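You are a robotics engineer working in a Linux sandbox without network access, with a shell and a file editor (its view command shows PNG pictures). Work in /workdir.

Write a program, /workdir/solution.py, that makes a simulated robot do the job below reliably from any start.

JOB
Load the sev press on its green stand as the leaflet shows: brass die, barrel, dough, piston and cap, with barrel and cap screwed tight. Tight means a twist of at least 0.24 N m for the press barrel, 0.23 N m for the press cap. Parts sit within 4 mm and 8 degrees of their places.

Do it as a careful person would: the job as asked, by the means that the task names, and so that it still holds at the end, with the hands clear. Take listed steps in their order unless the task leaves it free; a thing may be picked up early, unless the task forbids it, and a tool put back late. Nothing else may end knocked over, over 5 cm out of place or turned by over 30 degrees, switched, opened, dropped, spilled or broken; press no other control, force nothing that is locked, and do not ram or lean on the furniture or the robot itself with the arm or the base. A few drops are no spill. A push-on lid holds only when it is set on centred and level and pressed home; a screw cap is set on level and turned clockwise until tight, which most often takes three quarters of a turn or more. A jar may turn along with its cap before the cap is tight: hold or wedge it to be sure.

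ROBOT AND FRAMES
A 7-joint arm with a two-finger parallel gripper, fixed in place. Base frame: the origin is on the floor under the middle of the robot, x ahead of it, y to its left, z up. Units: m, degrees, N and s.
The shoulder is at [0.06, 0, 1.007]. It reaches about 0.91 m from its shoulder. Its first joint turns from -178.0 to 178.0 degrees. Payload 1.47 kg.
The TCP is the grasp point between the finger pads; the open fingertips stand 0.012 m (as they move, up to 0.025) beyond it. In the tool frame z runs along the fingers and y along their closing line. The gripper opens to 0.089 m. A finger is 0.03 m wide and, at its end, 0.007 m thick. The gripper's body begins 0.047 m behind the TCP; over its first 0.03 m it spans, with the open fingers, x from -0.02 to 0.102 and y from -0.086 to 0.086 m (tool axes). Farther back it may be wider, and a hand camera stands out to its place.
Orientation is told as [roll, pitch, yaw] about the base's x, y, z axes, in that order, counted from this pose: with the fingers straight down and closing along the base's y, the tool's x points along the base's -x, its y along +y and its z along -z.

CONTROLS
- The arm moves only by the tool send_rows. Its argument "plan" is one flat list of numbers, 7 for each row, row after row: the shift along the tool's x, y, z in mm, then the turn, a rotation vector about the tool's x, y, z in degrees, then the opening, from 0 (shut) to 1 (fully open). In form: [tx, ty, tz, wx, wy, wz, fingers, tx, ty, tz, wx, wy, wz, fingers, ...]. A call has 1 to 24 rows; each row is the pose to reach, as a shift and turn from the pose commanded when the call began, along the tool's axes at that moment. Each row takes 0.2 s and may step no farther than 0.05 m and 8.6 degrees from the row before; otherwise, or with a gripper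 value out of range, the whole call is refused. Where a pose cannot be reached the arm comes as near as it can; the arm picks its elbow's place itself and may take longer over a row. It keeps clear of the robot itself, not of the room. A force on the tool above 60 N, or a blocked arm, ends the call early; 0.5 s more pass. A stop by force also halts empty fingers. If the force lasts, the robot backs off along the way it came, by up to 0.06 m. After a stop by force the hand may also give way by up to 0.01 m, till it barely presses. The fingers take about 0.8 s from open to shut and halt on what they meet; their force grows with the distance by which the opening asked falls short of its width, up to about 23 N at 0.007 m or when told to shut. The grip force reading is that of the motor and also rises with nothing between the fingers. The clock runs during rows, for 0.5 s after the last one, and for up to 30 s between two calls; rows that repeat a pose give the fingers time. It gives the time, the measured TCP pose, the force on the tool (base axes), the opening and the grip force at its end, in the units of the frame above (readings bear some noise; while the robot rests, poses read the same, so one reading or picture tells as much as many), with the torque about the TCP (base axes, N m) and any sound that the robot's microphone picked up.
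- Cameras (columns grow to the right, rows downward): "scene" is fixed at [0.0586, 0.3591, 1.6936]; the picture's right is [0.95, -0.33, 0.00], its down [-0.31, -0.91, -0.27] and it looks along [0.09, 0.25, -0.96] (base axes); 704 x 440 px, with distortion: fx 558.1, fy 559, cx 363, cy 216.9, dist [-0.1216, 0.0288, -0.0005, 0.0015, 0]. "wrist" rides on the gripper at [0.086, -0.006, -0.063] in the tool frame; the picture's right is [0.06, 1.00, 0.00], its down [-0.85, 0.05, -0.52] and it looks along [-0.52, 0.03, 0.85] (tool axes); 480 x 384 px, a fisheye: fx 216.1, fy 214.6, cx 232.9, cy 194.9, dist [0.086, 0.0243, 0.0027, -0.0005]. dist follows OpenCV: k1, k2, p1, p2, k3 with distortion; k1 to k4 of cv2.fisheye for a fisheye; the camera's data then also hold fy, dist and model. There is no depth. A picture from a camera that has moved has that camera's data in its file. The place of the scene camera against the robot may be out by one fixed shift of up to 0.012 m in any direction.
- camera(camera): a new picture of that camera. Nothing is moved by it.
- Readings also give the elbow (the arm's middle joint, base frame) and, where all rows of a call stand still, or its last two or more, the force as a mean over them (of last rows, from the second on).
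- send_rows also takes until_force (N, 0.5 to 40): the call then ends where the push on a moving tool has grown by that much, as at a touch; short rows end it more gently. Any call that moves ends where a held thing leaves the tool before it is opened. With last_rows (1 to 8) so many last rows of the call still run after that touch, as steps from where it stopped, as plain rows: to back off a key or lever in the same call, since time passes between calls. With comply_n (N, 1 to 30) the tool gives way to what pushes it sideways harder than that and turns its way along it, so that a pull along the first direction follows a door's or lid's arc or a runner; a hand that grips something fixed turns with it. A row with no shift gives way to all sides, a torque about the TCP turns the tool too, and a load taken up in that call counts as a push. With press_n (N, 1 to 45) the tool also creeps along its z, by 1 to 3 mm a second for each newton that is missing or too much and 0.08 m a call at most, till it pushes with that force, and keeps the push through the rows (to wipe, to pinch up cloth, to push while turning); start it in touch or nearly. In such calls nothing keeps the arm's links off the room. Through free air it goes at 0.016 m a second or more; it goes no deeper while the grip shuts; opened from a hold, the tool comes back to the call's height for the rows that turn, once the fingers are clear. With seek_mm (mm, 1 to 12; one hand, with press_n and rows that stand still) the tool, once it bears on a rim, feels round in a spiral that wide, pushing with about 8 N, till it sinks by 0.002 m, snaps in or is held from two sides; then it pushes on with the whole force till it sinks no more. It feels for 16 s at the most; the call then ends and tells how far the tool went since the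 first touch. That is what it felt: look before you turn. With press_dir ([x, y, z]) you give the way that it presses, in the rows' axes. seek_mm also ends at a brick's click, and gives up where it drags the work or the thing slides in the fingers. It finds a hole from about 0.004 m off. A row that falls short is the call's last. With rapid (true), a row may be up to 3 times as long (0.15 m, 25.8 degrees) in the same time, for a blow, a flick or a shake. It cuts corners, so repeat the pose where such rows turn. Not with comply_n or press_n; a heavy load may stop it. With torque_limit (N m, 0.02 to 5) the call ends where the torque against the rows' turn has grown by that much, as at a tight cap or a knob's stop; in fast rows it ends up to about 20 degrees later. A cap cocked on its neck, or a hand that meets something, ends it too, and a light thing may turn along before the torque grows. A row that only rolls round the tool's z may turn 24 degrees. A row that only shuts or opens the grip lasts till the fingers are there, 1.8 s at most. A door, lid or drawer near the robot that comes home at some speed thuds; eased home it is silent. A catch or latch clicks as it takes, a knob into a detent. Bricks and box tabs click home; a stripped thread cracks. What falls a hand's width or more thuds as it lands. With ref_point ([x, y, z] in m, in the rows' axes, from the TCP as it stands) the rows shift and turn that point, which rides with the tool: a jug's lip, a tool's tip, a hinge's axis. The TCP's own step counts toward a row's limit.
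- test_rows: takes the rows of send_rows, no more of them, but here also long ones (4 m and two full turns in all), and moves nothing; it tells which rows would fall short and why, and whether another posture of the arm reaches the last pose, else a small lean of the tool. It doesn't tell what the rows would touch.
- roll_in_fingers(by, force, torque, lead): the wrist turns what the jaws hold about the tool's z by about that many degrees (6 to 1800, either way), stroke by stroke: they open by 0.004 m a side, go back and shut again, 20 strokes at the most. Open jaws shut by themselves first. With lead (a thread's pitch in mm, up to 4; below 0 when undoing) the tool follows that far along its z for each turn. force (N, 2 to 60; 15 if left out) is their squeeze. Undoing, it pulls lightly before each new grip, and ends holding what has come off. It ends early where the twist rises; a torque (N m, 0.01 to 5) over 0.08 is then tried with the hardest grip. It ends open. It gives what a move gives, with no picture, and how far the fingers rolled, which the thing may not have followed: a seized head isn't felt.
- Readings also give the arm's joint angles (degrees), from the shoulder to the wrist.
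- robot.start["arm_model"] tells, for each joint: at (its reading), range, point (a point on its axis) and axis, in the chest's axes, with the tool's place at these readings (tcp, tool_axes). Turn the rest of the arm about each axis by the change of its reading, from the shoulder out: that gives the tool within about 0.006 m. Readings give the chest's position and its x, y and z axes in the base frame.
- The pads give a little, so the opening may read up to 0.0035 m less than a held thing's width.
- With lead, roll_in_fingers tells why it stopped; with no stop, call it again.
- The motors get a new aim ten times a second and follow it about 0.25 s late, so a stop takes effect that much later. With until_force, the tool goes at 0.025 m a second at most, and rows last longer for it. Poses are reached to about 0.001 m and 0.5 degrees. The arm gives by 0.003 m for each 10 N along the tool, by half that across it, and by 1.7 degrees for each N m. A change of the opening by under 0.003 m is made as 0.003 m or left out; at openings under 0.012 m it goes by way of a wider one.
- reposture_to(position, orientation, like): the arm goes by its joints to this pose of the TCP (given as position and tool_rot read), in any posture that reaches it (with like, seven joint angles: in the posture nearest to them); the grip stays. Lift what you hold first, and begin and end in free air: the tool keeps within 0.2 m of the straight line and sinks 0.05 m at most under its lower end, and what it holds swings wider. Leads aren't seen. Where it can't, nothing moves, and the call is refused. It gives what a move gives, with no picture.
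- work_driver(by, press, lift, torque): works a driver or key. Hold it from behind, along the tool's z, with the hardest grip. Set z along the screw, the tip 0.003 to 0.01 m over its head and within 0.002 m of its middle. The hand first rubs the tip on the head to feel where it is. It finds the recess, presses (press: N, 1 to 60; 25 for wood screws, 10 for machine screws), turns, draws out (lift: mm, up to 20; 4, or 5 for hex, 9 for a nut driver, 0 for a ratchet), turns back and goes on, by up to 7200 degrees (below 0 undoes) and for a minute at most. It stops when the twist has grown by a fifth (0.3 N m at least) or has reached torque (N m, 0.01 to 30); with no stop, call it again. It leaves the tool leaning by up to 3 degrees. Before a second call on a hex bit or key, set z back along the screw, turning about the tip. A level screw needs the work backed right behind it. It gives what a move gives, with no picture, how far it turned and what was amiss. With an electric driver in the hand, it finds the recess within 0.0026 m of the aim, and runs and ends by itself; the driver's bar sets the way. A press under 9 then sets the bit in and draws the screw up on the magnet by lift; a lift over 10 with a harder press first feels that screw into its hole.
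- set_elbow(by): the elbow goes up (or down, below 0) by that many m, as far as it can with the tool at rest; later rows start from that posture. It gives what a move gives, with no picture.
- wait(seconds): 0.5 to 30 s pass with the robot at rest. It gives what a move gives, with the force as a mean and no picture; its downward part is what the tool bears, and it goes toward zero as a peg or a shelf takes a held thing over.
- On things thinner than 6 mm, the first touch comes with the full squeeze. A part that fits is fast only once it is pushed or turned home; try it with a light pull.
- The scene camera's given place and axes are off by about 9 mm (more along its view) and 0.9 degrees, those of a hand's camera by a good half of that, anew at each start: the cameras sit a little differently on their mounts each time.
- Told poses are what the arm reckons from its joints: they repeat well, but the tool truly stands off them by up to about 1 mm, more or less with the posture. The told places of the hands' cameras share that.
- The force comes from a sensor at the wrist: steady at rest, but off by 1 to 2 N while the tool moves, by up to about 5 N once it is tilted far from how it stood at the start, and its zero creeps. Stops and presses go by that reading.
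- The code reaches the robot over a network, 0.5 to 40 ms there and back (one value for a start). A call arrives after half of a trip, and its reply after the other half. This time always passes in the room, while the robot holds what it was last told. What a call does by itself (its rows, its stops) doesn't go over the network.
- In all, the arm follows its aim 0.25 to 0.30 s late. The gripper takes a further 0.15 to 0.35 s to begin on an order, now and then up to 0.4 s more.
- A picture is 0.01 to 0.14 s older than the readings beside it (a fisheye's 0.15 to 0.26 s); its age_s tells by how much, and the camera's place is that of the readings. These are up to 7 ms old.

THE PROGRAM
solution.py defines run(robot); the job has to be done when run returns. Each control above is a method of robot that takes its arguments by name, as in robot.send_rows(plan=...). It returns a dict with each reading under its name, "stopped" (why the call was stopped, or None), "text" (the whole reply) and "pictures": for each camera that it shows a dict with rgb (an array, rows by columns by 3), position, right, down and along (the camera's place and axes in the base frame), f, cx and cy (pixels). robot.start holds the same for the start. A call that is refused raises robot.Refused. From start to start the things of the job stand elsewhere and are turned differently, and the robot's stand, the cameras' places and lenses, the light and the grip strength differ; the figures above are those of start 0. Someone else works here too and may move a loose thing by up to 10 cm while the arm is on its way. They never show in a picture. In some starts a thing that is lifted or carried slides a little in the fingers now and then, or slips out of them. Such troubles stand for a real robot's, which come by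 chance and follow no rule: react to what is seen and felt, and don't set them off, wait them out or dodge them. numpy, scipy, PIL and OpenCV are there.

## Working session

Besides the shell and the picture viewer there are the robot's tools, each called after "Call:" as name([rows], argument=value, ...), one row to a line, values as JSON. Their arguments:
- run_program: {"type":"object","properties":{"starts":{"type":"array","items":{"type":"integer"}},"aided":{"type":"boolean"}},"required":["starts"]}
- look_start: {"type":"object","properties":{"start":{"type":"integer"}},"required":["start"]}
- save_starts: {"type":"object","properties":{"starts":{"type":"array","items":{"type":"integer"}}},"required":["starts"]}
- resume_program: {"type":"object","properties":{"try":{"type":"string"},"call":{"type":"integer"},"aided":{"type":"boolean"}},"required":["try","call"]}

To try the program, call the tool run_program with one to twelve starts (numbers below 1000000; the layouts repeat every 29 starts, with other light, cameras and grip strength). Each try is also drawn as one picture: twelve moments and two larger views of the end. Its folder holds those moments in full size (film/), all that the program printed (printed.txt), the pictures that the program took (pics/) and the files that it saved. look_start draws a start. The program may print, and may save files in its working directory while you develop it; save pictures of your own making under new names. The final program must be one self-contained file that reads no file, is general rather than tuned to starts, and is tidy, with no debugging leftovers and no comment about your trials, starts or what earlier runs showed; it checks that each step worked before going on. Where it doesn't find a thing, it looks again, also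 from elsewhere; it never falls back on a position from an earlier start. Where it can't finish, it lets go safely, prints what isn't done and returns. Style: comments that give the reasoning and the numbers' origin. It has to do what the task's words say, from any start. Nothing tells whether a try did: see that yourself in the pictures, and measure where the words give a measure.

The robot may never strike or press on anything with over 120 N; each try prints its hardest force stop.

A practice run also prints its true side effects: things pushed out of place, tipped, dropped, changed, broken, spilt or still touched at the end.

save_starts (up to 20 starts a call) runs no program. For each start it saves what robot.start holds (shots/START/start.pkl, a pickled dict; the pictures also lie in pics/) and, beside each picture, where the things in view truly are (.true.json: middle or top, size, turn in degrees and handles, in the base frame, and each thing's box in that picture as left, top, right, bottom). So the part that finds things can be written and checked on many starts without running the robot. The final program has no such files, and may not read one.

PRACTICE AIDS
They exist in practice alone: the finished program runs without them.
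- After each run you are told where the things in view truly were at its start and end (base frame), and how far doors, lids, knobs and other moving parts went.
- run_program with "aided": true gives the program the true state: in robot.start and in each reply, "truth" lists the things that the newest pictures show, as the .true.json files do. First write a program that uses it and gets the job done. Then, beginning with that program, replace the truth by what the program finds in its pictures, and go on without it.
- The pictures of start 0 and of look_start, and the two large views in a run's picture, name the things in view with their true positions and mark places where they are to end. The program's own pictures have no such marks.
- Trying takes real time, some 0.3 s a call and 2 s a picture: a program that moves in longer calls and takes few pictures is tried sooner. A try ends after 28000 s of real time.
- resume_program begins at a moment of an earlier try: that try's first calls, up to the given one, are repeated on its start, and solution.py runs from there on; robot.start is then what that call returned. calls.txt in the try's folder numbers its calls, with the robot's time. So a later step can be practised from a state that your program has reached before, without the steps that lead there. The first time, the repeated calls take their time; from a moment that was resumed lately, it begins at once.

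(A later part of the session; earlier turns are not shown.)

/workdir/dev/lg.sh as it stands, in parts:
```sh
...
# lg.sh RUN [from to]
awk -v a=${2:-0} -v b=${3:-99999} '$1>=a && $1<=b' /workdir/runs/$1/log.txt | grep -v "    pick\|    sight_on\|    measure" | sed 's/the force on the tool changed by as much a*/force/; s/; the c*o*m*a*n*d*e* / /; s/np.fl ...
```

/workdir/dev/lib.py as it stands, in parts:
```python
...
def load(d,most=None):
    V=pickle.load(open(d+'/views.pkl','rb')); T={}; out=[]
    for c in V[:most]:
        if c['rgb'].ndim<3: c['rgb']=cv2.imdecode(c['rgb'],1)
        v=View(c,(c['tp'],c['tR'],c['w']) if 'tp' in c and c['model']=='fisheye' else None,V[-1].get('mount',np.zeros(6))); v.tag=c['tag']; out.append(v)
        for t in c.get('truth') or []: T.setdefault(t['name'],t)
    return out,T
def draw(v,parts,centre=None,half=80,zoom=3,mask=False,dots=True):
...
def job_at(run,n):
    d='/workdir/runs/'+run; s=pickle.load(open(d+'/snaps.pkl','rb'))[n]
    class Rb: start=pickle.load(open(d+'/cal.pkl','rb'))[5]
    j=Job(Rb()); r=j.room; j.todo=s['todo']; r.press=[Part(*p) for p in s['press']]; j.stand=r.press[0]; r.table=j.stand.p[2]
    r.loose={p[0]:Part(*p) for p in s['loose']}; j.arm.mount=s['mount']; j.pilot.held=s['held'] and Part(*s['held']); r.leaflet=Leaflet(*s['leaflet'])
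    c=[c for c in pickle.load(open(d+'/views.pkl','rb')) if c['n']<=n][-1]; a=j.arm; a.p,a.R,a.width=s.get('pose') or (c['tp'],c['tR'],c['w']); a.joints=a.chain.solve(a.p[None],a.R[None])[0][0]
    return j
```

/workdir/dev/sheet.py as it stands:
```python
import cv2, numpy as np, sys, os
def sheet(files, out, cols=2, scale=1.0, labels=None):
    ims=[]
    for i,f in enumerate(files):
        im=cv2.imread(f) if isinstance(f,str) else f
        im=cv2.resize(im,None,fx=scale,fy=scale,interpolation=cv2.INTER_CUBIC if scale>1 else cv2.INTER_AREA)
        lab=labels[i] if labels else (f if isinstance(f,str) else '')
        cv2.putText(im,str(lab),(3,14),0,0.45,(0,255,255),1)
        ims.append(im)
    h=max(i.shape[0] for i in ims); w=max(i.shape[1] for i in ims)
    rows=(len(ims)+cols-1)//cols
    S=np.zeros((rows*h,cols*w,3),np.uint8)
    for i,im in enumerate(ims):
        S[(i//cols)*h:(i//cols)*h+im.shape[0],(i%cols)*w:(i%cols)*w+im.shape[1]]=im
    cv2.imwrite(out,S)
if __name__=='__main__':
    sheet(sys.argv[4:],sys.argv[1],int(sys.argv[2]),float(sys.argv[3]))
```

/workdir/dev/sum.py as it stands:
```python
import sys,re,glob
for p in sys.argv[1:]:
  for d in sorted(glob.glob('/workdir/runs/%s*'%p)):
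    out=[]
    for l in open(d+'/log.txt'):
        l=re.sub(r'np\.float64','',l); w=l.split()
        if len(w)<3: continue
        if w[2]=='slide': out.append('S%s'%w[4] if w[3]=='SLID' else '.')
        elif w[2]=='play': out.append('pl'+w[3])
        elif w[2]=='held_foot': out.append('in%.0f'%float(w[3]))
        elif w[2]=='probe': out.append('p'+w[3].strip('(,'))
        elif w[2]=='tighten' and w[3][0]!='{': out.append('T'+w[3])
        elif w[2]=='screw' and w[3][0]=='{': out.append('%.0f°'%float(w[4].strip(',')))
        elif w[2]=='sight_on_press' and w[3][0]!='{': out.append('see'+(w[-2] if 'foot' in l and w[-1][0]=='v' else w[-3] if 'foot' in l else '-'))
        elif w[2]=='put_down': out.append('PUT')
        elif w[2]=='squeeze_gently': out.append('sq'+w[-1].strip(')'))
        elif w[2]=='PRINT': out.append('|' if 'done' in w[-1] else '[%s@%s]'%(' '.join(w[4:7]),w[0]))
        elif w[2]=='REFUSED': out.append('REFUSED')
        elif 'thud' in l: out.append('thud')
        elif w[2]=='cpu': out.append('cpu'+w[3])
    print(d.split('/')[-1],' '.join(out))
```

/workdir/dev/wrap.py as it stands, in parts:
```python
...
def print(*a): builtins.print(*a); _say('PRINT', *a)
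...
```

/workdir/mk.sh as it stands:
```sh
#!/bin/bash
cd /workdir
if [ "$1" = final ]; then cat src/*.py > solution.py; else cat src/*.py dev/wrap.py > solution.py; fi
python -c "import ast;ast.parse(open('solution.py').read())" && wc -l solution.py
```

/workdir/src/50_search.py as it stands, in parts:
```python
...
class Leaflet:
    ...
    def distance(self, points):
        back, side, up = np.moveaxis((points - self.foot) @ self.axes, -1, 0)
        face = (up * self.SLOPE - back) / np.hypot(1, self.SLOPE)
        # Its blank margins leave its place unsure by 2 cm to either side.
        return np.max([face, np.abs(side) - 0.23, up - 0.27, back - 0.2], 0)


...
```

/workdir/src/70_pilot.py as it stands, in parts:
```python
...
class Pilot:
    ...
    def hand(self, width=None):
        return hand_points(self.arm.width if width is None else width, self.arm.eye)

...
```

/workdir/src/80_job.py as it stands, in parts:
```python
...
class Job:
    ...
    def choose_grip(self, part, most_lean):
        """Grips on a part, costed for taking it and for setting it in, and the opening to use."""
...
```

Call:
run_program(starts=[200,86,96,92,94,95,97,100,101,102,104,105], aided=true)

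```text
start 200: the program ran to its end; ended at 608 s after 336 calls; force stops 0; side effects: none; picture: runs/065_start200/film.png
truly, at the start (base frame, m): brass sev die middle [0.3, 0.482, 0.764], turned 59.0 degrees; gram flour dough middle [0.507, 0.244, 0.776], turned 56.0 degrees; press piston middle [0.25, 0.614, 0.758], turned 21.0 degrees; press barrel middle [0.296, 0.349, 0.769], turned -56.0 degrees; press cap middle [0.454, 0.488, 0.761], turned -106.0 degrees; steel gathiya die middle [0.228, 0.43, 0.764], turned 36.0 degrees; die rest middle [0.266, 0.458, 0.752], turned -54.0 degrees; dough saucer middle [0.414, 0.195, 0.746], turned 2.0 degrees
truly, at the end (base frame, m): press cap middle [0.418, 0.401, 0.958], turned -28.0 degrees; steel gathiya die middle [0.228, 0.43, 0.764], turned 36.0 degrees; dough saucer middle [0.414, 0.195, 0.746], turned 2.0 degrees; die rest middle [0.266, 0.458, 0.752], turned -54.0 degrees
truly, parts that move: teal mailer right front ear turns from 90 (shut) to 0 (open) degrees: -0 at the start, -0 to -0 on the way, -0 at the end; teal mailer right inner wall turns from 90 (shut) to 0 (open) degrees: 0 at the start, 0 to 0 on the way, 0 at the end; teal mailer right wall top turns from 90 (shut) to 0 (open) degrees: 0 at the start, 0 to 0 on the way, 0 at the end; teal mailer right outer wall turns from 90 (shut) to 0 (open) degrees: -0 at the start, -0 to -0 on the way, -0 at the end; teal mailer front wall turns from 90 (shut) to 0 (open) degrees: 0 at the start, 0 to 0 on the way, 0 at the end; teal mailer right back ear turns from 90 (shut) to 0 (open) degrees: 0 at the start, 0 to 0 on the way, 0 at the end
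die: done
barrel: done
dough: done
piston: done
cap: done

start 86: the program ran to its end; ended at 702 s after 387 calls; force stops 0; side effects: none; picture: runs/065_start86/film.png
truly, at the start (base frame, m): brass sev die middle [0.039, 0.708, 0.768], turned 74.0 degrees; gram flour dough middle [0.14, 0.574, 0.779], turned -120.0 degrees; press piston middle [0.415, 0.571, 0.762], turned 101.0 degrees; press barrel middle [0.13, 0.661, 0.772], turned 124.0 degrees; press cap middle [0.066, 0.536, 0.765], turned -142.0 degrees; dough saucer middle [0.202, 0.508, 0.751], turned 25.0 degrees
truly, at the end (base frame, m): press barrel middle [0.224, 0.65, 0.866], turned -105.0 degrees; press cap middle [0.224, 0.65, 0.948], turned 137.0 degrees; dough saucer middle [0.202, 0.508, 0.751], turned 25.0 degrees; steel gathiya die middle [-0.007, 0.625, 0.768], turned 63.0 degrees
truly, parts that move: teal mailer right inner wall turns from 90 (shut) to 0 (open) degrees: 0 at the start, 0 to 0 on the way, 0 at the end; teal mailer right wall top turns from 90 (shut) to 0 (open) degrees: 0 at the start, 0 to 0 on the way, 0 at the end; teal mailer right outer wall turns from 90 (shut) to 0 (open) degrees: -0 at the start, -0 to -0 on the way, -0 at the end; teal mailer right back ear turns from 90 (shut) to 0 (open) degrees: 0 at the start, 0 to 0 on the way, 0 at the end; teal mailer right front ear turns from 90 (shut) to 0 (open) degrees: -0 at the start, -0 to -0 on the way, -0 at the end; teal mailer right lid wing turns from 90 (shut) to 0 (open) degrees: 0 at the start, 0 to 0 on the way, 0 at the end
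die: done
barrel: it needs another hold to go in
barrel: done
dough: done
piston: done
cap: done

start 96: the program ran to its end; ended at 751 s after 423 calls; force stops 0; side effects: none; picture: runs/065_start96/film.png
truly, at the start (base frame, m): brass sev die middle [0.089, 0.711, 0.759], turned -112.0 degrees; gram flour dough middle [0.294, 0.547, 0.768], turned -140.0 degrees; press piston middle [0.36, 0.591, 0.751], turned -143.0 degrees; press barrel middle [0.242, 0.715, 0.761], turned 7.0 degrees; press cap middle [0.119, 0.507, 0.754], turned -154.0 degrees; steel gathiya die middle [0.046, 0.632, 0.759], turned 60.0 degrees; dough saucer middle [0.253, 0.396, 0.74], turned 88.0 degrees
truly, at the end (base frame, m): press barrel middle [0.256, 0.617, 0.853], turned -124.0 degrees; press cap middle [0.256, 0.617, 0.935], turned 127.0 degrees; dough saucer middle [0.253, 0.396, 0.74], turned 88.0 degrees; steel gathiya die middle [0.046, 0.632, 0.759], turned 60.0 degrees
truly, parts that move: teal mailer right inner wall turns from 90 (shut) to 0 (open) degrees: 0 at the start, 0 to 0 on the way, 0 at the end; teal mailer right wall top turns from 90 (shut) to 0 (open) degrees: 0 at the start, 0 to 0 on the way, 0 at the end; teal mailer right outer wall turns from 90 (shut) to 0 (open) degrees: -0 at the start, -0 to -0 on the way, -0 at the end; teal mailer right front ear turns from 90 (shut) to 0 (open) degrees: -0 at the start, -0 to -0 on the way, -0 at the end
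die: done
barrel: done
dough: done
piston: it slipped out of the fingers
piston: done
cap: done

start 92: the program ran to its end; ended at 675 s after 374 calls; force stops 0; side effects: none; picture: runs/065_start92/film.png
truly, at the start (base frame, m): brass sev die middle [0.571, 0.237, 0.762], turned -38.0 degrees; gram flour dough middle [0.386, 0.187, 0.777], turned 81.0 degrees; press piston middle [0.378, 0.056, 0.758], turned 108.0 degrees; press barrel middle [0.711, -0.004, 0.769], turned -11.0 degrees; press cap middle [0.491, 0.027, 0.764], turned 117.0 degrees; steel gathiya die middle [0.483, 0.264, 0.762], turned -18.0 degrees; die rest middle [0.528, 0.249, 0.751], turned -108.0 degrees; peanut chikki bar middle [0.514, 0.347, 0.75], turned -107.0 degrees; teal mailer right lid wing middle [0.596, 0.477, 0.743], turned to 0.0 degrees (shut 90.0, open 0.0)
truly, at the end (base frame, m): press cap middle [0.575, 0.031, 0.967], turned 116.0 degrees; dough saucer middle [0.389, -0.078, 0.746], turned -10.0 degrees; steel gathiya die middle [0.483, 0.264, 0.762], turned -18.0 degrees; die rest middle [0.528, 0.249, 0.751], turned -108.0 degrees; leaflet middle [0.836, 0.008, 0.874], turned -101.0 degrees
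truly, parts that move: teal mailer right lid wing turns from 90 (shut) to 0 (open) degrees: 0 at the start, 0 to 0 on the way, 0 at the end; teal mailer tuck flap turns from 90 (shut) to 0 (open) degrees: -0 at the start, -0 to -0 on the way, -0 at the end; teal mailer lid turns from 90 (shut) to 0 (open) degrees: -0 at the start, -0 to -0 on the way, -0 at the end; teal mailer right back ear turns from 90 (shut) to 0 (open) degrees: 0 at the start, 0 to 0 on the way, 0 at the end; teal mailer back wall turns from 90 (shut) to 0 (open) degrees: -0 at the start, -0 to -0 on the way, -0 at the end; teal mailer right inner wall turns from 90 (shut) to 0 (open) degrees: 0 at the start, 0 to 0 on the way, 0 at the end; teal mailer left lid wing turns from 90 (shut) to 0 (open) degrees: 0 at the start, 0 to 0 on the way, 0 at the end; teal mailer right wall top turns from 90 (shut) to 0 (open) degrees: 0 at the start, 0 to 0 on the way, 0 at the end
die: done
barrel: something is in the fingers' way
barrel: done
dough: done
piston: done
cap: done

start 94: the program ran to its end; ended at 724 s after 410 calls; force stops 0; side effects: none; picture: runs/065_start94/film.png
truly, at the start (base frame, m): brass sev die middle [0.057, 0.551, 0.764], turned -140.0 degrees; gram flour dough middle [0.198, 0.664, 0.777], turned -33.0 degrees; press piston middle [0.316, 0.61, 0.759], turned -177.0 degrees; press barrel middle [0.375, 0.47, 0.77], turned 26.0 degrees; press cap middle [0.117, 0.419, 0.762], turned 14.0 degrees; dough saucer middle [0.229, 0.273, 0.747], turned 56.0 degrees
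truly, at the end (base frame, m): press barrel middle [0.215, 0.53, 0.873], turned -147.0 degrees; press cap middle [0.215, 0.53, 0.963], turned 85.0 degrees; dough saucer middle [0.229, 0.273, 0.747], turned 56.0 degrees; steel gathiya die middle [-0.02, 0.522, 0.764], turned 23.0 degrees; die rest middle [0.02, 0.539, 0.752], turned -67.0 degrees
truly, parts that move: teal mailer right front ear turns from 90 (shut) to 0 (open) degrees: -0 at the start, -0 to -0 on the way, -0 at the end; teal mailer right inner wall turns from 90 (shut) to 0 (open) degrees: 0 at the start, 0 to 0 on the way, 0 at the end; teal mailer right wall top turns from 90 (shut) to 0 (open) degrees: 0 at the start, 0 to 0 on the way, 0 at the end; teal mailer front wall turns from 90 (shut) to 0 (open) degrees: 0 at the start, 0 to 0 on the way, 0 at the end; teal mailer right outer wall turns from 90 (shut) to 0 (open) degrees: -0 at the start, -0 to -0 on the way, -0 at the end
die: done
barrel: it has been moved
barrel: done
dough: done
piston: done
cap: done

start 95: the program ran to its end; ended at 711 s after 389 calls; force stops 0; side effects: none; picture: runs/065_start95/film.png
truly, at the start (base frame, m): brass sev die middle [0.185, 0.737, 0.766], turned 68.0 degrees; gram flour dough middle [0.439, 0.471, 0.776], turned -176.0 degrees; press piston middle [0.15, 0.373, 0.759], turned 37.0 degrees; press barrel middle [0.315, 0.652, 0.769], turned 121.0 degrees; press cap middle [0.213, 0.517, 0.762], turned 1.0 degrees; dough saucer middle [0.239, 0.352, 0.748], turned 23.0 degrees; steel gathiya die middle [0.175, 0.642, 0.766], turned 83.0 degrees
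truly, at the end (base frame, m): press barrel middle [0.293, 0.554, 0.865], turned 175.0 degrees; press cap middle [0.293, 0.554, 0.949], turned 104.0 degrees; dough saucer middle [0.239, 0.352, 0.748], turned 23.0 degrees; steel gathiya die middle [0.175, 0.642, 0.766], turned 83.0 degrees
truly, parts that move: teal mailer right front ear turns from 90 (shut) to 0 (open) degrees: -0 at the start, -0 to -0 on the way, -0 at the end; teal mailer right inner wall turns from 90 (shut) to 0 (open) degrees: 0 at the start, 0 to 0 on the way, 0 at the end; teal mailer right wall top turns from 90 (shut) to 0 (open) degrees: 0 at the start, 0 to 0 on the way, 0 at the end; teal mailer right outer wall turns from 90 (shut) to 0 (open) degrees: -0 at the start, -0 to -0 on the way, -0 at the end; teal mailer front wall turns from 90 (shut) to 0 (open) degrees: 0 at the start, 0 to 0 on the way, 0 at the end; teal mailer right back ear turns from 90 (shut) to 0 (open) degrees: 0 at the start, 0 to 0 on the way, 0 at the end; teal mailer left front ear turns from 90 (shut) to 0 (open) degrees: -0 at the start, -0 to -0 on the way, -0 at the end
die: done
barrel: it needs another hold to go in
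barrel: done
dough: done
piston: done
cap: done

start 97: the program ran to its end; ended at 906 s after 505 calls; force stops 0; side effects: none; picture: runs/065_start97/film.png
truly, at the start (base frame, m): brass sev die middle [0.283, 0.657, 0.763], turned 57.0 degrees; gram flour dough middle [0.385, 0.606, 0.774], turned 139.0 degrees; press piston middle [0.28, 0.348, 0.755], turned -60.0 degrees; press barrel middle [0.462, 0.429, 0.765], turned -2.0 degrees; press cap middle [0.254, 0.478, 0.758], turned -138.0 degrees
truly, at the end (base frame, m): 
truly, parts that move: teal mailer right inner wall turns from 90 (shut) to 0 (open) degrees: 0 at the start, 0 to 0 on the way, 0 at the end; teal mailer right wall top turns from 90 (shut) to 0 (open) degrees: 0 at the start, 0 to 0 on the way, 0 at the end; teal mailer right back ear turns from 90 (shut) to 0 (open) degrees: 0 at the start, 0 to 0 on the way, 0 at the end; teal mailer right outer wall turns from 90 (shut) to 0 (open) degrees: -0 at the start, -0 to -0 on the way, -0 at the end; teal mailer right front ear turns from 90 (shut) to 0 (open) degrees: -0 at the start, -0 to -0 on the way, -0 at the end; teal mailer right lid wing turns from 90 (shut) to 0 (open) degrees: 0 at the start, 0 to 0 on the way, 0 at the end; teal mailer back wall turns from 90 (shut) to 0 (open) degrees: -0 at the start, -0 to -0 on the way, -0 at the end
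die: done
barrel: it has slid far in the fingers
barrel: it slipped out of the fingers
barrel: its rim was not felt
barrel: it needs another hold to go in
barrel: done
dough: done
piston: done
cap: it slipped out of the fingers
cap: done

start 100: the program ran to its end; ended at 742 s after 417 calls; force stops 0; side effects: none; picture: runs/065_start100/film.png
truly, at the start (base frame, m): brass sev die middle [0.371, 0.702, 0.768], turned -132.0 degrees; gram flour dough middle [0.372, 0.619, 0.776], turned -168.0 degrees; press piston middle [0.295, 0.336, 0.759], turned 125.0 degrees; press barrel middle [0.319, 0.522, 0.769], turned -92.0 degrees; press cap middle [0.516, 0.401, 0.762], turned 85.0 degrees; dough saucer middle [0.388, 0.34, 0.749], turned 96.0 degrees
truly, at the end (base frame, m): press barrel middle [0.407, 0.496, 0.861], turned -31.0 degrees; press cap middle [0.407, 0.496, 0.941], turned 19.0 degrees; dough saucer middle [0.388, 0.34, 0.749], turned 96.0 degrees
truly, parts that move: teal mailer right inner wall turns from 90 (shut) to 0 (open) degrees: 0 at the start, 0 to 0 on the way, 0 at the end; teal mailer right wall top turns from 90 (shut) to 0 (open) degrees: 0 at the start, 0 to 0 on the way, 0 at the end; teal mailer right outer wall turns from 90 (shut) to 0 (open) degrees: -0 at the start, -0 to -0 on the way, -0 at the end; teal mailer right front ear turns from 90 (shut) to 0 (open) degrees: -0 at the start, -0 to -0 on the way, -0 at the end; teal mailer right back ear turns from 90 (shut) to 0 (open) degrees: 0 at the start, 0 to 0 on the way, 0 at the end
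die: done
barrel: it slipped out of the fingers
barrel: done
dough: done
piston: done
cap: done

start 101: the program ran to its end; ended at 750 s after 421 calls; force stops 0; side effects: none; picture: runs/065_start101/film.png
truly, at the start (base frame, m): brass sev die middle [0.516, 0.391, 0.761], turned -179.0 degrees; gram flour dough middle [0.43, 0.161, 0.772], turned -54.0 degrees; press piston middle [0.5, 0.317, 0.755], turned 95.0 degrees; press barrel middle [0.59, 0.072, 0.766], turned 99.0 degrees; press cap middle [0.637, 0.334, 0.758], turned -97.0 degrees; steel gathiya die middle [0.418, 0.378, 0.761], turned 8.0 degrees; die rest middle [0.465, 0.385, 0.75], turned -82.0 degrees
truly, at the end (base frame, m): 
die: done
barrel: it needs another hold to go in
barrel: done
dough: done
piston: done
cap: it has been moved
cap: done

start 102: the program ran to its end; ended at 730 s after 414 calls; force stops 0; side effects: none; picture: runs/065_start102/film.png
truly, at the start (base frame, m): brass sev die middle [0.735, 0.252, 0.769], turned 176.0 degrees; gram flour dough middle [0.615, 0.062, 0.782], turned -156.0 degrees; press piston middle [0.648, -0.083, 0.762], turned -38.0 degrees; press barrel middle [0.742, -0.028, 0.772], turned -37.0 degrees; press cap middle [0.781, 0.134, 0.765], turned 168.0 degrees; dough saucer middle [0.5, -0.01, 0.75], turned -20.0 degrees
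truly, at the end (base frame, m): press barrel middle [0.682, 0.106, 0.871], turned -27.0 degrees; press cap middle [0.682, 0.106, 0.958], turned 17.0 degrees; dough saucer middle [0.5, -0.01, 0.75], turned -20.0 degrees; steel gathiya die middle [0.64, 0.259, 0.769], turned -5.0 degrees
truly, parts that move: teal mailer right inner wall turns from 90 (shut) to 0 (open) degrees: 0 at the start, 0 to 0 on the way, 0 at the end; teal mailer right wall top turns from 90 (shut) to 0 (open) degrees: 0 at the start, 0 to 0 on the way, 0 at the end; teal mailer right front ear turns from 90 (shut) to 0 (open) degrees: -0 at the start, -0 to -0 on the way, -0 at the end; teal mailer right outer wall turns from 90 (shut) to 0 (open) degrees: -0 at the start, -0 to -0 on the way, -0 at the end; teal mailer right back ear turns from 90 (shut) to 0 (open) degrees: 0 at the start, 0 to 0 on the way, 0 at the end
die: done
barrel: done
dough: done
piston: the fingers missed it
piston: done
cap: done

start 104: the program ran to its end; ended at 664 s after 372 calls; force stops 0; side effects: none; picture: runs/065_start104/film.png
truly, at the start (base frame, m): brass sev die middle [0.515, 0.417, 0.762], turned 19.0 degrees; gram flour dough middle [0.358, 0.415, 0.776], turned 163.0 degrees; press piston middle [0.436, 0.153, 0.757], turned 106.0 degrees; press barrel middle [0.537, 0.12, 0.769], turned -32.0 degrees; press cap middle [0.411, 0.256, 0.761], turned 168.0 degrees; dough saucer middle [0.461, 0.041, 0.745], turned 154.0 degrees; steel gathiya die middle [0.433, 0.381, 0.762], turned 25.0 degrees
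truly, at the end (base frame, m): press barrel middle [0.556, 0.21, 0.873], turned 14.0 degrees; press cap middle [0.556, 0.21, 0.964], turned 127.0 degrees; dough saucer middle [0.461, 0.041, 0.745], turned 154.0 degrees; steel gathiya die middle [0.433, 0.381, 0.762], turned 25.0 degrees; die rest middle [0.474, 0.401, 0.751], turned -65.0 degrees
truly, parts that move: teal mailer right lid wing turns from 90 (shut) to 0 (open) degrees: 0 at the start, 0 to 0 on the way, 0 at the end; teal mailer right back ear turns from 90 (shut) to 0 (open) degrees: 0 at the start, 0 to 0 on the way, 0 at the end; teal mailer right inner wall turns from 90 (shut) to 0 (open) degrees: 0 at the start, 0 to 0 on the way, 0 at the end; teal mailer right wall top turns from 90 (shut) to 0 (open) degrees: 0 at the start, 0 to 0 on the way, 0 at the end; teal mailer right outer wall turns from 90 (shut) to 0 (open) degrees: -0 at the start, -0 to -0 on the way, -0 at the end; teal mailer tuck flap turns from 90 (shut) to 0 (open) degrees: -0 at the start, -0 to -0 on the way, -0 at the end; teal mailer lid turns from 90 (shut) to 0 (open) degrees: -0 at the start, -0 to -0 on the way, -0 at the end; teal mailer right front ear turns from 90 (shut) to 0 (open) degrees: -0 at the start, -0 to -0 on the way, -0 at the end
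die: done
barrel: done
dough: done
piston: done
cap: done

start 105: the program ran to its end; ended at 897 s after 511 calls; force stops 0; side effects: none; picture: runs/065_start105/film.png
truly, at the start (base frame, m): brass sev die middle [0.482, 0.299, 0.76], turned -3.0 degrees; gram flour dough middle [0.627, 0.36, 0.772], turned 123.0 degrees; press piston middle [0.675, 0.292, 0.754], turned -96.0 degrees; press barrel middle [0.591, 0.1, 0.765], turned 111.0 degrees; press cap middle [0.617, 0.5, 0.757], turned 115.0 degrees; dough saucer middle [0.467, 0.171, 0.741], turned -28.0 degrees; steel gathiya die middle [0.393, 0.311, 0.76], turned -6.0 degrees; die rest middle [0.436, 0.307, 0.748], turned -96.0 degrees
truly, at the end (base frame, m): press barrel middle [0.577, 0.255, 0.869], turned 11.0 degrees; press cap middle [0.577, 0.255, 0.96], turned -77.0 degrees; dough saucer middle [0.467, 0.171, 0.741], turned -28.0 degrees; steel gathiya die middle [0.393, 0.311, 0.76], turned -6.0 degrees; die rest middle [0.436, 0.307, 0.748], turned -96.0 degrees
truly, parts that move: teal mailer right inner wall turns from 90 (shut) to 0 (open) degrees: 0 at the start, 0 to 0 on the way, 0 at the end; teal mailer right wall top turns from 90 (shut) to 0 (open) degrees: 0 at the start, 0 to 0 on the way, 0 at the end; teal mailer right front ear turns from 90 (shut) to 0 (open) degrees: -0 at the start, -0 to -0 on the way, -0 at the end; teal mailer right outer wall turns from 90 (shut) to 0 (open) degrees: -0 at the start, -0 to -0 on the way, -0 at the end; teal mailer right back ear turns from 90 (shut) to 0 (open) degrees: 0 at the start, 0 to 0 on the way, 0 at the end; teal mailer front wall turns from 90 (shut) to 0 (open) degrees: 0 at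 the start, 0 to 0 on the way, 0 at the end; teal mailer right lid wing turns from 90 (shut) to 0 (open) degrees: 0 at the start, 0 to 0 on the way, 0 at the end
die: done
barrel: it has slid far in the fingers
barrel: done
dough: done
piston: done
cap: done
```

```bash
cd /workdir && python dev/sum.py 065 | cut -c1-220; grep -H squeeze_gently runs/065*/log.txt | sed 's/np.float64//g; s/runs.065_//; s/log.txt//' | cut -c1-120; grep -H "slide.*dough" runs/065*/log.txt | sed 's/runs.065_//; s/log.txt//' | cut -c1-150; grep -B6 -A12 "fingers' way" runs/065_start92/log.txt | cut -c1-200;  grep -B4 -A4 "missed" runs/065_start102/log.txt | cut -c1-200
```

```text
065_start100 p81.7 . in87 p73.8 | [it slipped out@97] see- S2.2 . in80 pl0.0 see80.3 p180.6 T0.68 802° p174.0 | sq2.7 . in128 p139.5 | . in160 p170.7 | S2.9 . in174 pl9.8 . in174 pl5.2 see169.6 T0.48 784° see163.5 | cpu5
065_start101 p81.7 . in84 p74.0 | . in75 [it needs another@101] PUT . in81 pl0.1 see79.4 p180.7 T0.43 826° p173.7 | sq2.7 S2.0 . in129 p139.6 | . in159 p170.7 | [it has been@304] . in169 pl0.2 see169.8 T0.4 798° see162.3
065_start102 p81.7 . in86 p73.7 | . in80 pl10.9 S6.3 . in82 pl0.1 see80.7 p181.6 T0.4 871° p174.2 | sq2.8 . in127 p139.9 | [the fingers missed@259] . in159 p170.8 | . in170 pl0.1 see170.4 T0.4 850° see163.0 | cpu48
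065_start104 p82.1 . in83 p74.1 | . in82 pl2.1 see81.1 p180.5 T0.53 795° p174.1 | sq2.0 . in127 p139.8 | . in159 p171.1 | . in169 pl0.0 see169.0 T0.42 741° see162.3 | cpu47
065_start105 p82.2 . in84 p73.7 | . in79 pl2.9 see74.9 p173.4 . in72 S15.8 [it has slid@160] PUT . in74 S3.8 . in78 pl0.1 see80.9 p180.7 T0.59 848° p173.7 | sq3.0 . in126 p139.3 | . in159 p169.6 | . in175 pl9.9 . in175 p
065_start200 p82.1 . in84 p73.6 | . in80 pl0.1 see79.7 p179.2 T0.53 613° p174.1 | sq2.6 . in127 p139.6 | . in158 p171.0 | . in169 pl0.0 see167.7 T0.41 590° see162.7 | cpu38
065_start86 p82.5 . in85 p74.0 | . in75 [it needs another@96] PUT . in81 pl0.0 see82.3 p181.0 T0.47 797° p174.3 | sq3.0 . in130 p139.8 | . in160 p171.3 | . in170 pl0.1 see168.5 T0.58 775° see164.9 | cpu41
065_start92 p81.2 . in84 p73.7 | [something is in@93] . in81 pl0.0 see80.6 p179.7 T0.71 703° p174.0 | sq2.8 . in127 p139.5 | . in161 p170.9 | . in169 pl0.0 see168.4 T0.4 681° see163.0 | cpu50
065_start94 p82.1 . in83 p73.6 | [it has been@88] . in83 pl0.1 see81.0 p181.2 T0.42 860° p173.9 | sq2.3 . in126 p139.2 | . in160 p170.8 | S5.7 . in172 pl1.2 see170.0 T0.57 850° see162.4 | cpu50
065_start95 p81.5 S3.1 . in85 p73.9 | . in75 [it needs another@102] PUT . in82 pl0.1 see81.9 p181.1 T0.74 857° p174.1 | sq2.7 . in128 p139.2 | . in159 p170.9 | . in170 pl0.0 see169.4 T0.43 836° see162.2 | cpu40
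065_start96 p81.5 S5.4 . in83 p73.9 | . in82 pl0.0 see78.0 p180.5 T0.68 793° p173.5 | sq1.9 . in128 p139.3 | [it slipped out@264] pNone . in159 p170.3 | S2.0 . in169 pl0.0 see169.4 T0.48 768° see161.2 | cpu58
065_start97 p79.5 . in84 p73.9 | S14.7 [it has slid@96] [it slipped out@98] see70.3 pNone [its rim was@115] see- S4.7 . in76 S7.6 [it needs another@167] PUT . in82 pl0.0 see80.7 p181.6 T1.05 826° p174.5 | sq1.6 S3.6 . in
start100/:234  421 squeeze_gently ((0.0395), (0.035783587376491906), 0.0367, 2.7) 
start101/:219  396 squeeze_gently ((0.0418), (0.03780937433565258), 0.0389, 2.7) 
start102/:206  359 squeeze_gently ((0.0427), (0.03863001148877815), 0.04, 2.8) 
start104/:209  362 squeeze_gently ((0.045), (0.04072260446420698), 0.0415, 2.0) 
start105/:322  560 squeeze_gently ((0.045), (0.03935402790769934), 0.0403, 3.0) 
start200/:175  316 squeeze_gently ((0.0434), (0.03924474725033007), 0.04, 2.6) 
start86/:217  405 squeeze_gently ((0.0402), (0.03638652879415864), 0.0371, 3.0) 
start92/:210  374 squeeze_gently ((0.0454), (0.041123330044962235), 0.0422, 2.8) 
start94/:229  398 squeeze_gently ((0.0444), (0.040168227595932346), 0.0408, 2.3) 
start95/:221  410 squeeze_gently ((0.0415), (0.03633469896539439), 0.0376, 2.7) 
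start96/:213  382 squeeze_gently ((0.0401), (0.03631519906016791), 0.0369, 1.9) 
start97/:292  518 squeeze_gently ((0.0407), (0.03561826160216272), 0.0364, 1.6) 
start100/:239  428 slide same dough [0.405 0.496 0.961] tilt 0 err [ 0.2 -0.1 -0.9] true tilt 1 w 0.0363 2.4 v38  0.64 
start101/:224  404 slide SLID 2.0 dough [0.546 0.238 0.968] tilt 1  w 0.0389 1.6 v31  0.60 
start101/:227  405 slide same dough [0.545 0.239 0.968] tilt 0  w 0.0389 2.0 v32  0.58 
start102/:213  368 slide same dough [0.682 0.105 0.979] tilt 0 err [ 0.4  0.1 -0.8] true tilt 1 w 0.0397 1.8 v28  0.61 
start104/:215  372 slide same dough [0.555 0.21  0.985] tilt 0 err [-0.2 -1.5 -0.8] true tilt 1 w 0.0415 1.9 v33  0.61 
start105/:328  568 slide same dough [0.578 0.255 0.982] tilt 0 err [ 0.1 -0.2 -0.3] true tilt 0 w 0.0403 2.4 v48  0.62 
start200/:181  325 slide same dough [0.418 0.401 0.978] tilt 0 err [-0.1 -0.4 -1. ] true tilt 1 w 0.0400 2.4 v26  0.64 
start86/:223  413 slide same dough [0.223 0.65  0.968] tilt 0 err [-0.9 -0.8  1.4] true tilt 0 w 0.0371 2.8 v31  0.59 0.59 
start92/:217  384 slide same dough [0.576 0.032 0.987] tilt 0 err [-0.  -1.1 -0.2] true tilt 0 w 0.0422 2.3 v34  0.65 
start94/:234  405 slide same dough [0.216 0.531 0.983] tilt 0 err [ 0.3  0.  -0.6] true tilt 0 w 0.0408 2.2 v36  0.65 
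start95/:226  418 slide same dough [0.294 0.554 0.971] tilt 0 err [-0.1  0.3 -1.2] true tilt 0 w 0.0372 2.5 v32  0.64 
start96/:219  390 slide same dough [0.256 0.616 0.957] tilt 0 err [0.3 1.4 1. ] true tilt 0 w 0.0369 1.6 v34  0.64 
start97/:300  526 slide SLID 3.6 dough [0.407 0.531 0.96 ] tilt 1  w 0.0360 1.6 v47  0.56 
start97/:303  528 slide same dough [0.406 0.529 0.962] tilt 0  w 0.0360 1.2 v48  0.56 
 79  134 PRINT die: done
 85  141 locate barrel [ 0.711 -0.004  0.769] tilt 90 err [-0.  -0.4 -0.3] true tilt 90 sup 0.84 v16 
 85  141 choose_grip cost 5.09 slant 90 lean 10 cam 1.00 open 0.062 
 90  152   stop row 19: the force on the tool changed by as much   [0.7078, -0.0036, 0.7909] F [0.3, 0.0, 0.0] Tz 0.01 w 0.0619 0.0  
 91  153   stop row 3: the force on the tool changed by as much a  [0.7079, -0.0039, 0.7894] F [-0.1, 0.2, -0.1] Tz 0.0 w 0.0619 0.0  
 92  154   stop row 2: the force on the tool changed by as much a  [0.7078, -0.0031, 0.7883] F [0.1, 0.0, -0.1] Tz 0.01 w 0.0619 0.1  
 93  158 PRINT barrel: something is in the fingers' way
109  172 take_stock steel die [0.483 0.264 0.761] 0; dough [0.385 0.187 0.776] 1; piston [0.377 0.055 0.758] 2; cap [0.491 0.027 0.765] 103; barrel [ 0.711 -0.004  0.768] 90 bare 4095 (10s)
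115  190 locate barrel [ 0.711 -0.004  0.769] tilt 90 err [-0.2 -0.4  0.2] true tilt 90 sup 0.90 v24 (11s)
115  190 choose_grip cost 5.20 slant 90 lean 10 cam -1.00 open 0.062 
121  204   stop row 19: the force on the tool changed by as much   [0.7088, -0.0038, 0.7884] F [-0.1, -0.1, -0.1] Tz 0.01 w 0.0619 0.0  
122  205   stop row 2: the force on the tool changed by as much a  [0.7082, -0.0038, 0.786] F [-0.1, 0.0, 0.0] Tz 0.01 w 0.0619 0.0  
123  206   stop row 1: the force on the tool changed by as much a  [0.7084, -0.0035, 0.786] F [0.0, 0.2, 0.1] Tz 0.01 w 0.0619 0.0  
126  211     pick {'short': 0.004}
126  211 pick w 0.0558 27.5 v26  0.75 0.75 (11s)
130  219 slide same barrel [0.575 0.031 0.907] tilt 0 err [-0.3 -0.8  1.4] true tilt 0 w 0.0558 28.5 v27  0.82 
132  224   stop row 11: the force on the tool changed by as much   [0.5688, 0.0151, 0.8818] F [-0.8, 0.2, -5.1] Tz -0.04 w 0.0558 27.8  
133  225   stop row 3: the force on the tool changed by as much a  [0.5688, 0.0151, 0.8818] F [-0.8, -0.3, -4.0] Tz -0.07 w 0.0558 28.2  
133  225 held_foot 81.1 
244  422 probe (139.9, 133.5) 
244  422 PRINT dough: done
250  430 locate piston [ 0.648 -0.083  0.762] tilt 0 err [ 0.2 -0.1 -0.3] true tilt 0 sup 0.79 v30 
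250  430 choose_grip cost 0.19 slant 0 lean 0 cam -0.00 open 0.028 
259  450 PRINT piston: the fingers missed it
282  472 take_stock steel die [0.64  0.259 0.767] 0; cap [0.781 0.134 0.763] 107; piston [ 0.734 -0.061  0.761] 3 bare 4967 (8s)
288  488 locate piston [ 0.733 -0.062  0.762] tilt 0 err [ 0.1 -1.1  0.4] true tilt 0 sup 0.84 v40 (9s)
288  488 choose_grip cost 0.18 slant 0 lean 0 cam -0.00 open 0.028 
301  508     pick {'short': 0.001}
```

```bash
cd /workdir && sed -n '/^class Leaflet/,/^def /p' src/*.py && cat > dev/t54.py <<'E'
from lib import *
run='065_start92'
V=pickle.load(open('runs/'+run+'/views.pkl','rb')); sn=pickle.load(open('runs/'+run+'/snaps.pkl','rb')); print({k:v['at'] for k,v in sn.items()})
j=job_at(run,[k for k in sn if 79<=k<83][0]); b=j.room.loose['barrel']; print('eye',j.arm.eye,'table',j.room.table,b.axis)
for vi,p in ((17,[0.7078, -0.0036, 0.7899]),(25,[0.7088, -0.0038, 0.7874])):
    R=V[vi]['tR']; p=np.array(p); H=j.pilot.hand(0.062); W=p+H@R.T
    print(V[vi]['tag'],'x',R[:,0],'z',R[:,2],'target',V[vi]['tp']+0.075*R[:,2])
    for n,g in (('stand',j.stand.distance(W)),('leaflet',j.room.leaflet.distance(W)),('barrel',b.distance(W))): print('  ',n,'%.1f'%(1000*g.min()),(1000*H[g.argmin()]).round())
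P,R,c,o=j.choose_grip(b,52)
for i in np.argsort(c)[:10]:
    W=P[i]+H@R[i].T; print('%.2f'%c[i],P[i],R[i][:,0].round(2),R[i][:,2].round(2),'stand %.1f leaf %.1f'%(1000*j.stand.distance(W).min(),1000*j.room.leaflet.distance(W).min()))
Vs,T=load('runs/'+run,27)
cv2.imwrite('/workdir/pics/a.png',np.hstack([draw(Vs[i],[b],half=0,zoom=1.2) for i in (16,17,25)]))
E
python dev/t54.py; grep -B8 -A3 squeeze_gently runs/065_start97/log.txt | cut -c1-200
```

```text
class Leaflet:
    """A printed board, 0.42 m wide and 0.265 m high, that leans back by 25 degrees."""

    SLOPE = np.tan(np.radians(25))

    def __init__(self, foot, away):
        self.foot, self.axes = foot, rot(UP, away)

    def distance(self, points):
        back, side, up = np.moveaxis((points - self.foot) @ self.axes, -1, 0)
        face = (up * self.SLOPE - back) / np.hypot(1, self.SLOPE)
        # Its blank margins leave its place unsure by 2 cm to either side.
        return np.max([face, np.abs(side) - 0.23, up - 0.27, back - 0.2], 0)


def find_leaflet(views, stand):
{40: 'pick', 57: 'set_in', 79: 'pick', 94: 'pick', 126: 'set_in', 140: 'screwed_on', 195: 'pick', 214: 'set_in', 246: 'pick', 264: 'set_in', 286: 'pick', 305: 'set_in', 320: 'screwed_on'}
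eye [ 0.0861 -0.0009 -0.0611] table 0.7415276469643904 [ 0.183   0.9831 -0.0012]
pick x [ 0.1874  0.9823 -0.0017] z [ 0.1753 -0.0352 -0.9839] target [ 0.7091 -0.0038  0.781 ]
   stand 14.5 [  9. -77. -57.]
   leaflet 2.4 [16. 38. 21.]
   barrel 3.4 [ 16. -31.  21.]
pick x [-0.1908 -0.9816  0.    ] z [ 0.1705 -0.0331 -0.9848] target [ 0.7088 -0.0041  0.7814]
   stand 15.5 [ -9.  77. -57.]
   leaflet 0.4 [-16. -38.  21.]
   barrel 2.9 [-16.  31.  21.]
5.15 [ 0.709  -0.0035  0.7815] [ 0.18  0.98 -0.  ] [ 0.17 -0.03 -0.98] stand 15.2 leaf -2.2
5.28 [ 0.7065 -0.0053  0.7807] [0.12 0.98 0.16] [ 0.36  0.11 -0.93] stand 5.6 leaf -0.8
5.55 [ 0.7069 -0.0031  0.7809] [ 0.18  0.98 -0.  ] [ 0.34 -0.06 -0.94] stand 3.0 leaf 1.0
6.16 [ 0.7087 -0.0057  0.7813] [0.15 0.97 0.17] [ 0.2   0.14 -0.97] stand 17.0 leaf -3.7
9.08 [ 0.7065 -0.0053  0.7807] [-0.12 -0.98 -0.16] [ 0.36  0.11 -0.93] stand 5.6 leaf -0.8
9.15 [ 0.709  -0.0035  0.7815] [-0.18 -0.98  0.  ] [ 0.17 -0.03 -0.98] stand 15.2 leaf -2.2
9.19 [ 0.7045 -0.0092  0.7784] [ 0.09 -0.9  -0.43] [ 0.52  0.41 -0.75] stand 19.9 leaf -0.2
9.23 [ 0.7074 -0.0009  0.7807] [ 0.24  0.96 -0.16] [ 0.3  -0.23 -0.93] stand 3.1 leaf -0.8
9.23 [ 0.7074 -0.0009  0.7807] [-0.24 -0.96  0.16] [ 0.3  -0.23 -0.93] stand 3.1 leaf -0.8
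9.55 [ 0.7069 -0.0031  0.7809] [-0.18 -0.98  0.  ] [ 0.34 -0.06 -0.94] stand 3.0 leaf 1.0
268  479   stop row 16: the force on the tool changed by as much   [0.3941, 0.5096, 0.9321] F [0.0, -0.6, 0.9] Tz 0.03 w 0.0 22.0  
269  480   stop row 3: the force on the tool changed by as much a  [0.3941, 0.5096, 0.9321] F [0.3, -0.4, 0.7] Tz 0.02 w 0.0 22.2  
271  484 probe (174.5, 170.5) 
271  484 PRINT barrel: done
278  493 locate dough [0.385 0.605 0.773] tilt 11  sup 0.85 v44 
278  493 choose_grip cost 0.42 slant 10 lean 6 cam 0.17 open 0.054 
286  509   stop row 3: the held thing left the tool; the commande  [0.3824, 0.6102, 0.8119] F [0.0, -0.1, 0.8] Tz 0.03 w 0.0384 0.6  
290  516   stop row 3: the held thing left the tool; the commande  [0.3823, 0.6099, 0.8121] F [-0.1, -0.9, 0.6] Tz 0.03 w 0.0372 4.9  
292  518 squeeze_gently (np.float64(0.0407), np.float64(0.03561826160216272), 0.0364, 1.6) 
295  522     pick {'short': 0.001}
295  522 pick w 0.0364 2.3 v46  0.56 0.57 
297  524   stop row 9: the held thing left the tool; the commande  [0.3669, 0.5881, 1.006] F [0.3, -0.8, -0.2] Tz 0.03 w 0.036 2.3  
```

View /workdir/pics/a.png

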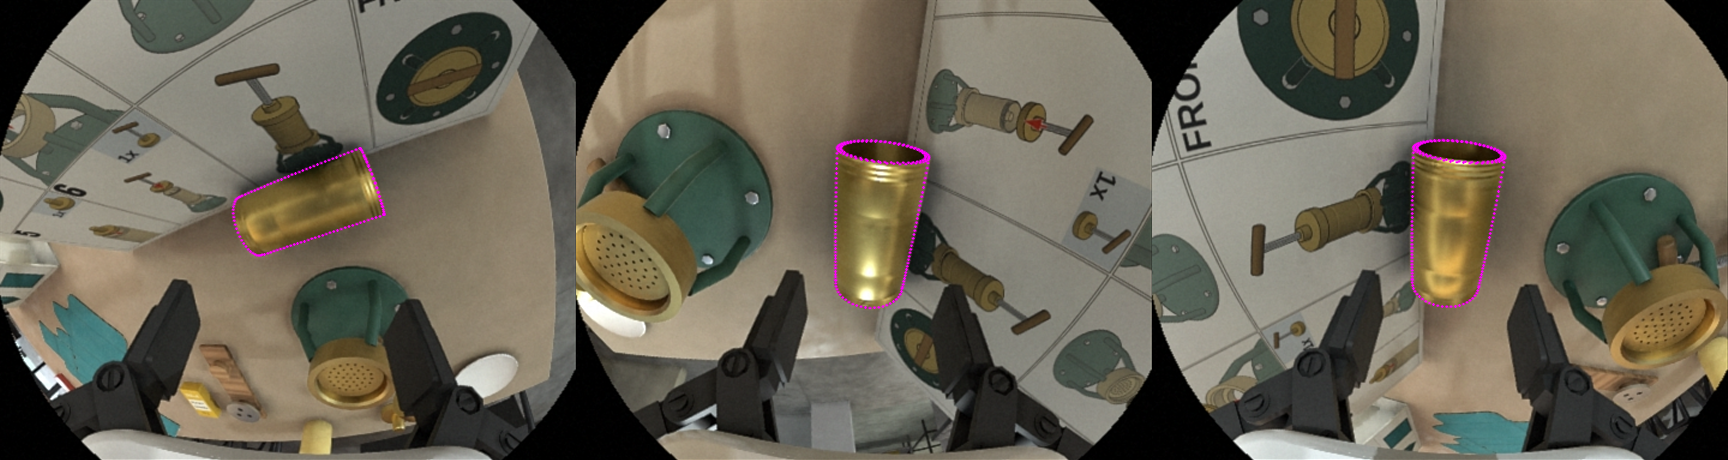

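```bash
cd /workdir && ./mk.sh final && awk 'length>110' solution.py; grep -nE "open\(|pickle|truth|import " solution.py; python -m pyflakes solution.py 2>&1 | head; cp solution.py bak/final2.py; rm -rf bak/src7; cp -r src bak/src7; sed -n '/^def hand_pieces/,/^def hand_points/p' solution.py
```

```text
1794 solution.py
18:import contextlib
19:import itertools
21:import cv2
22:import numpy as np
23:from scipy import ndimage
24:from scipy.optimize import least_squares
25:from scipy.spatial.transform import Rotation
python3.13: No module named pyflakes
def hand_pieces(width, grow=0):
    """The gripper's convex pieces in the tool frame, as measured in pictures of it."""
    y, tip = 500 * width, 1000 * tip_reach(width)
    knee = 57 + 0.65 * y  # the outer link moves in by less than the pad does
    sections = [((tip + grow, -15.5, 15.5, y, y + 7), (tip - 41, -15.5, 15.5, y, y + 7), 9),      # pad
                ((tip - 9, -9, 9, y + 7, y + 13), (tip - 41, -9, 9, y + 7, y + 13), 12),          # its rib
                ((tip - 41, -14, 14, y + 2, y + 16), (tip - 65, -13, 13, y - 8, knee), 15),       # links
                ((tip - 65, -9, 9, y + 10, knee), (tip - 90, -9, 9, y + 10, knee), 20)]
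    wider = grow * np.array([0, -1, 1, -1, 1])
    finger = [prism(near + wider, far + wider, step) for near, far, step in sections]
    body = prism((-48, -25, 25, -51, 51) + wider, (-155, -38, 38, -51, 51) + wider, 22)
    return finger + [piece * [1, -1, 1] for piece in finger] + [body]


def hand_points(width, eye):
```

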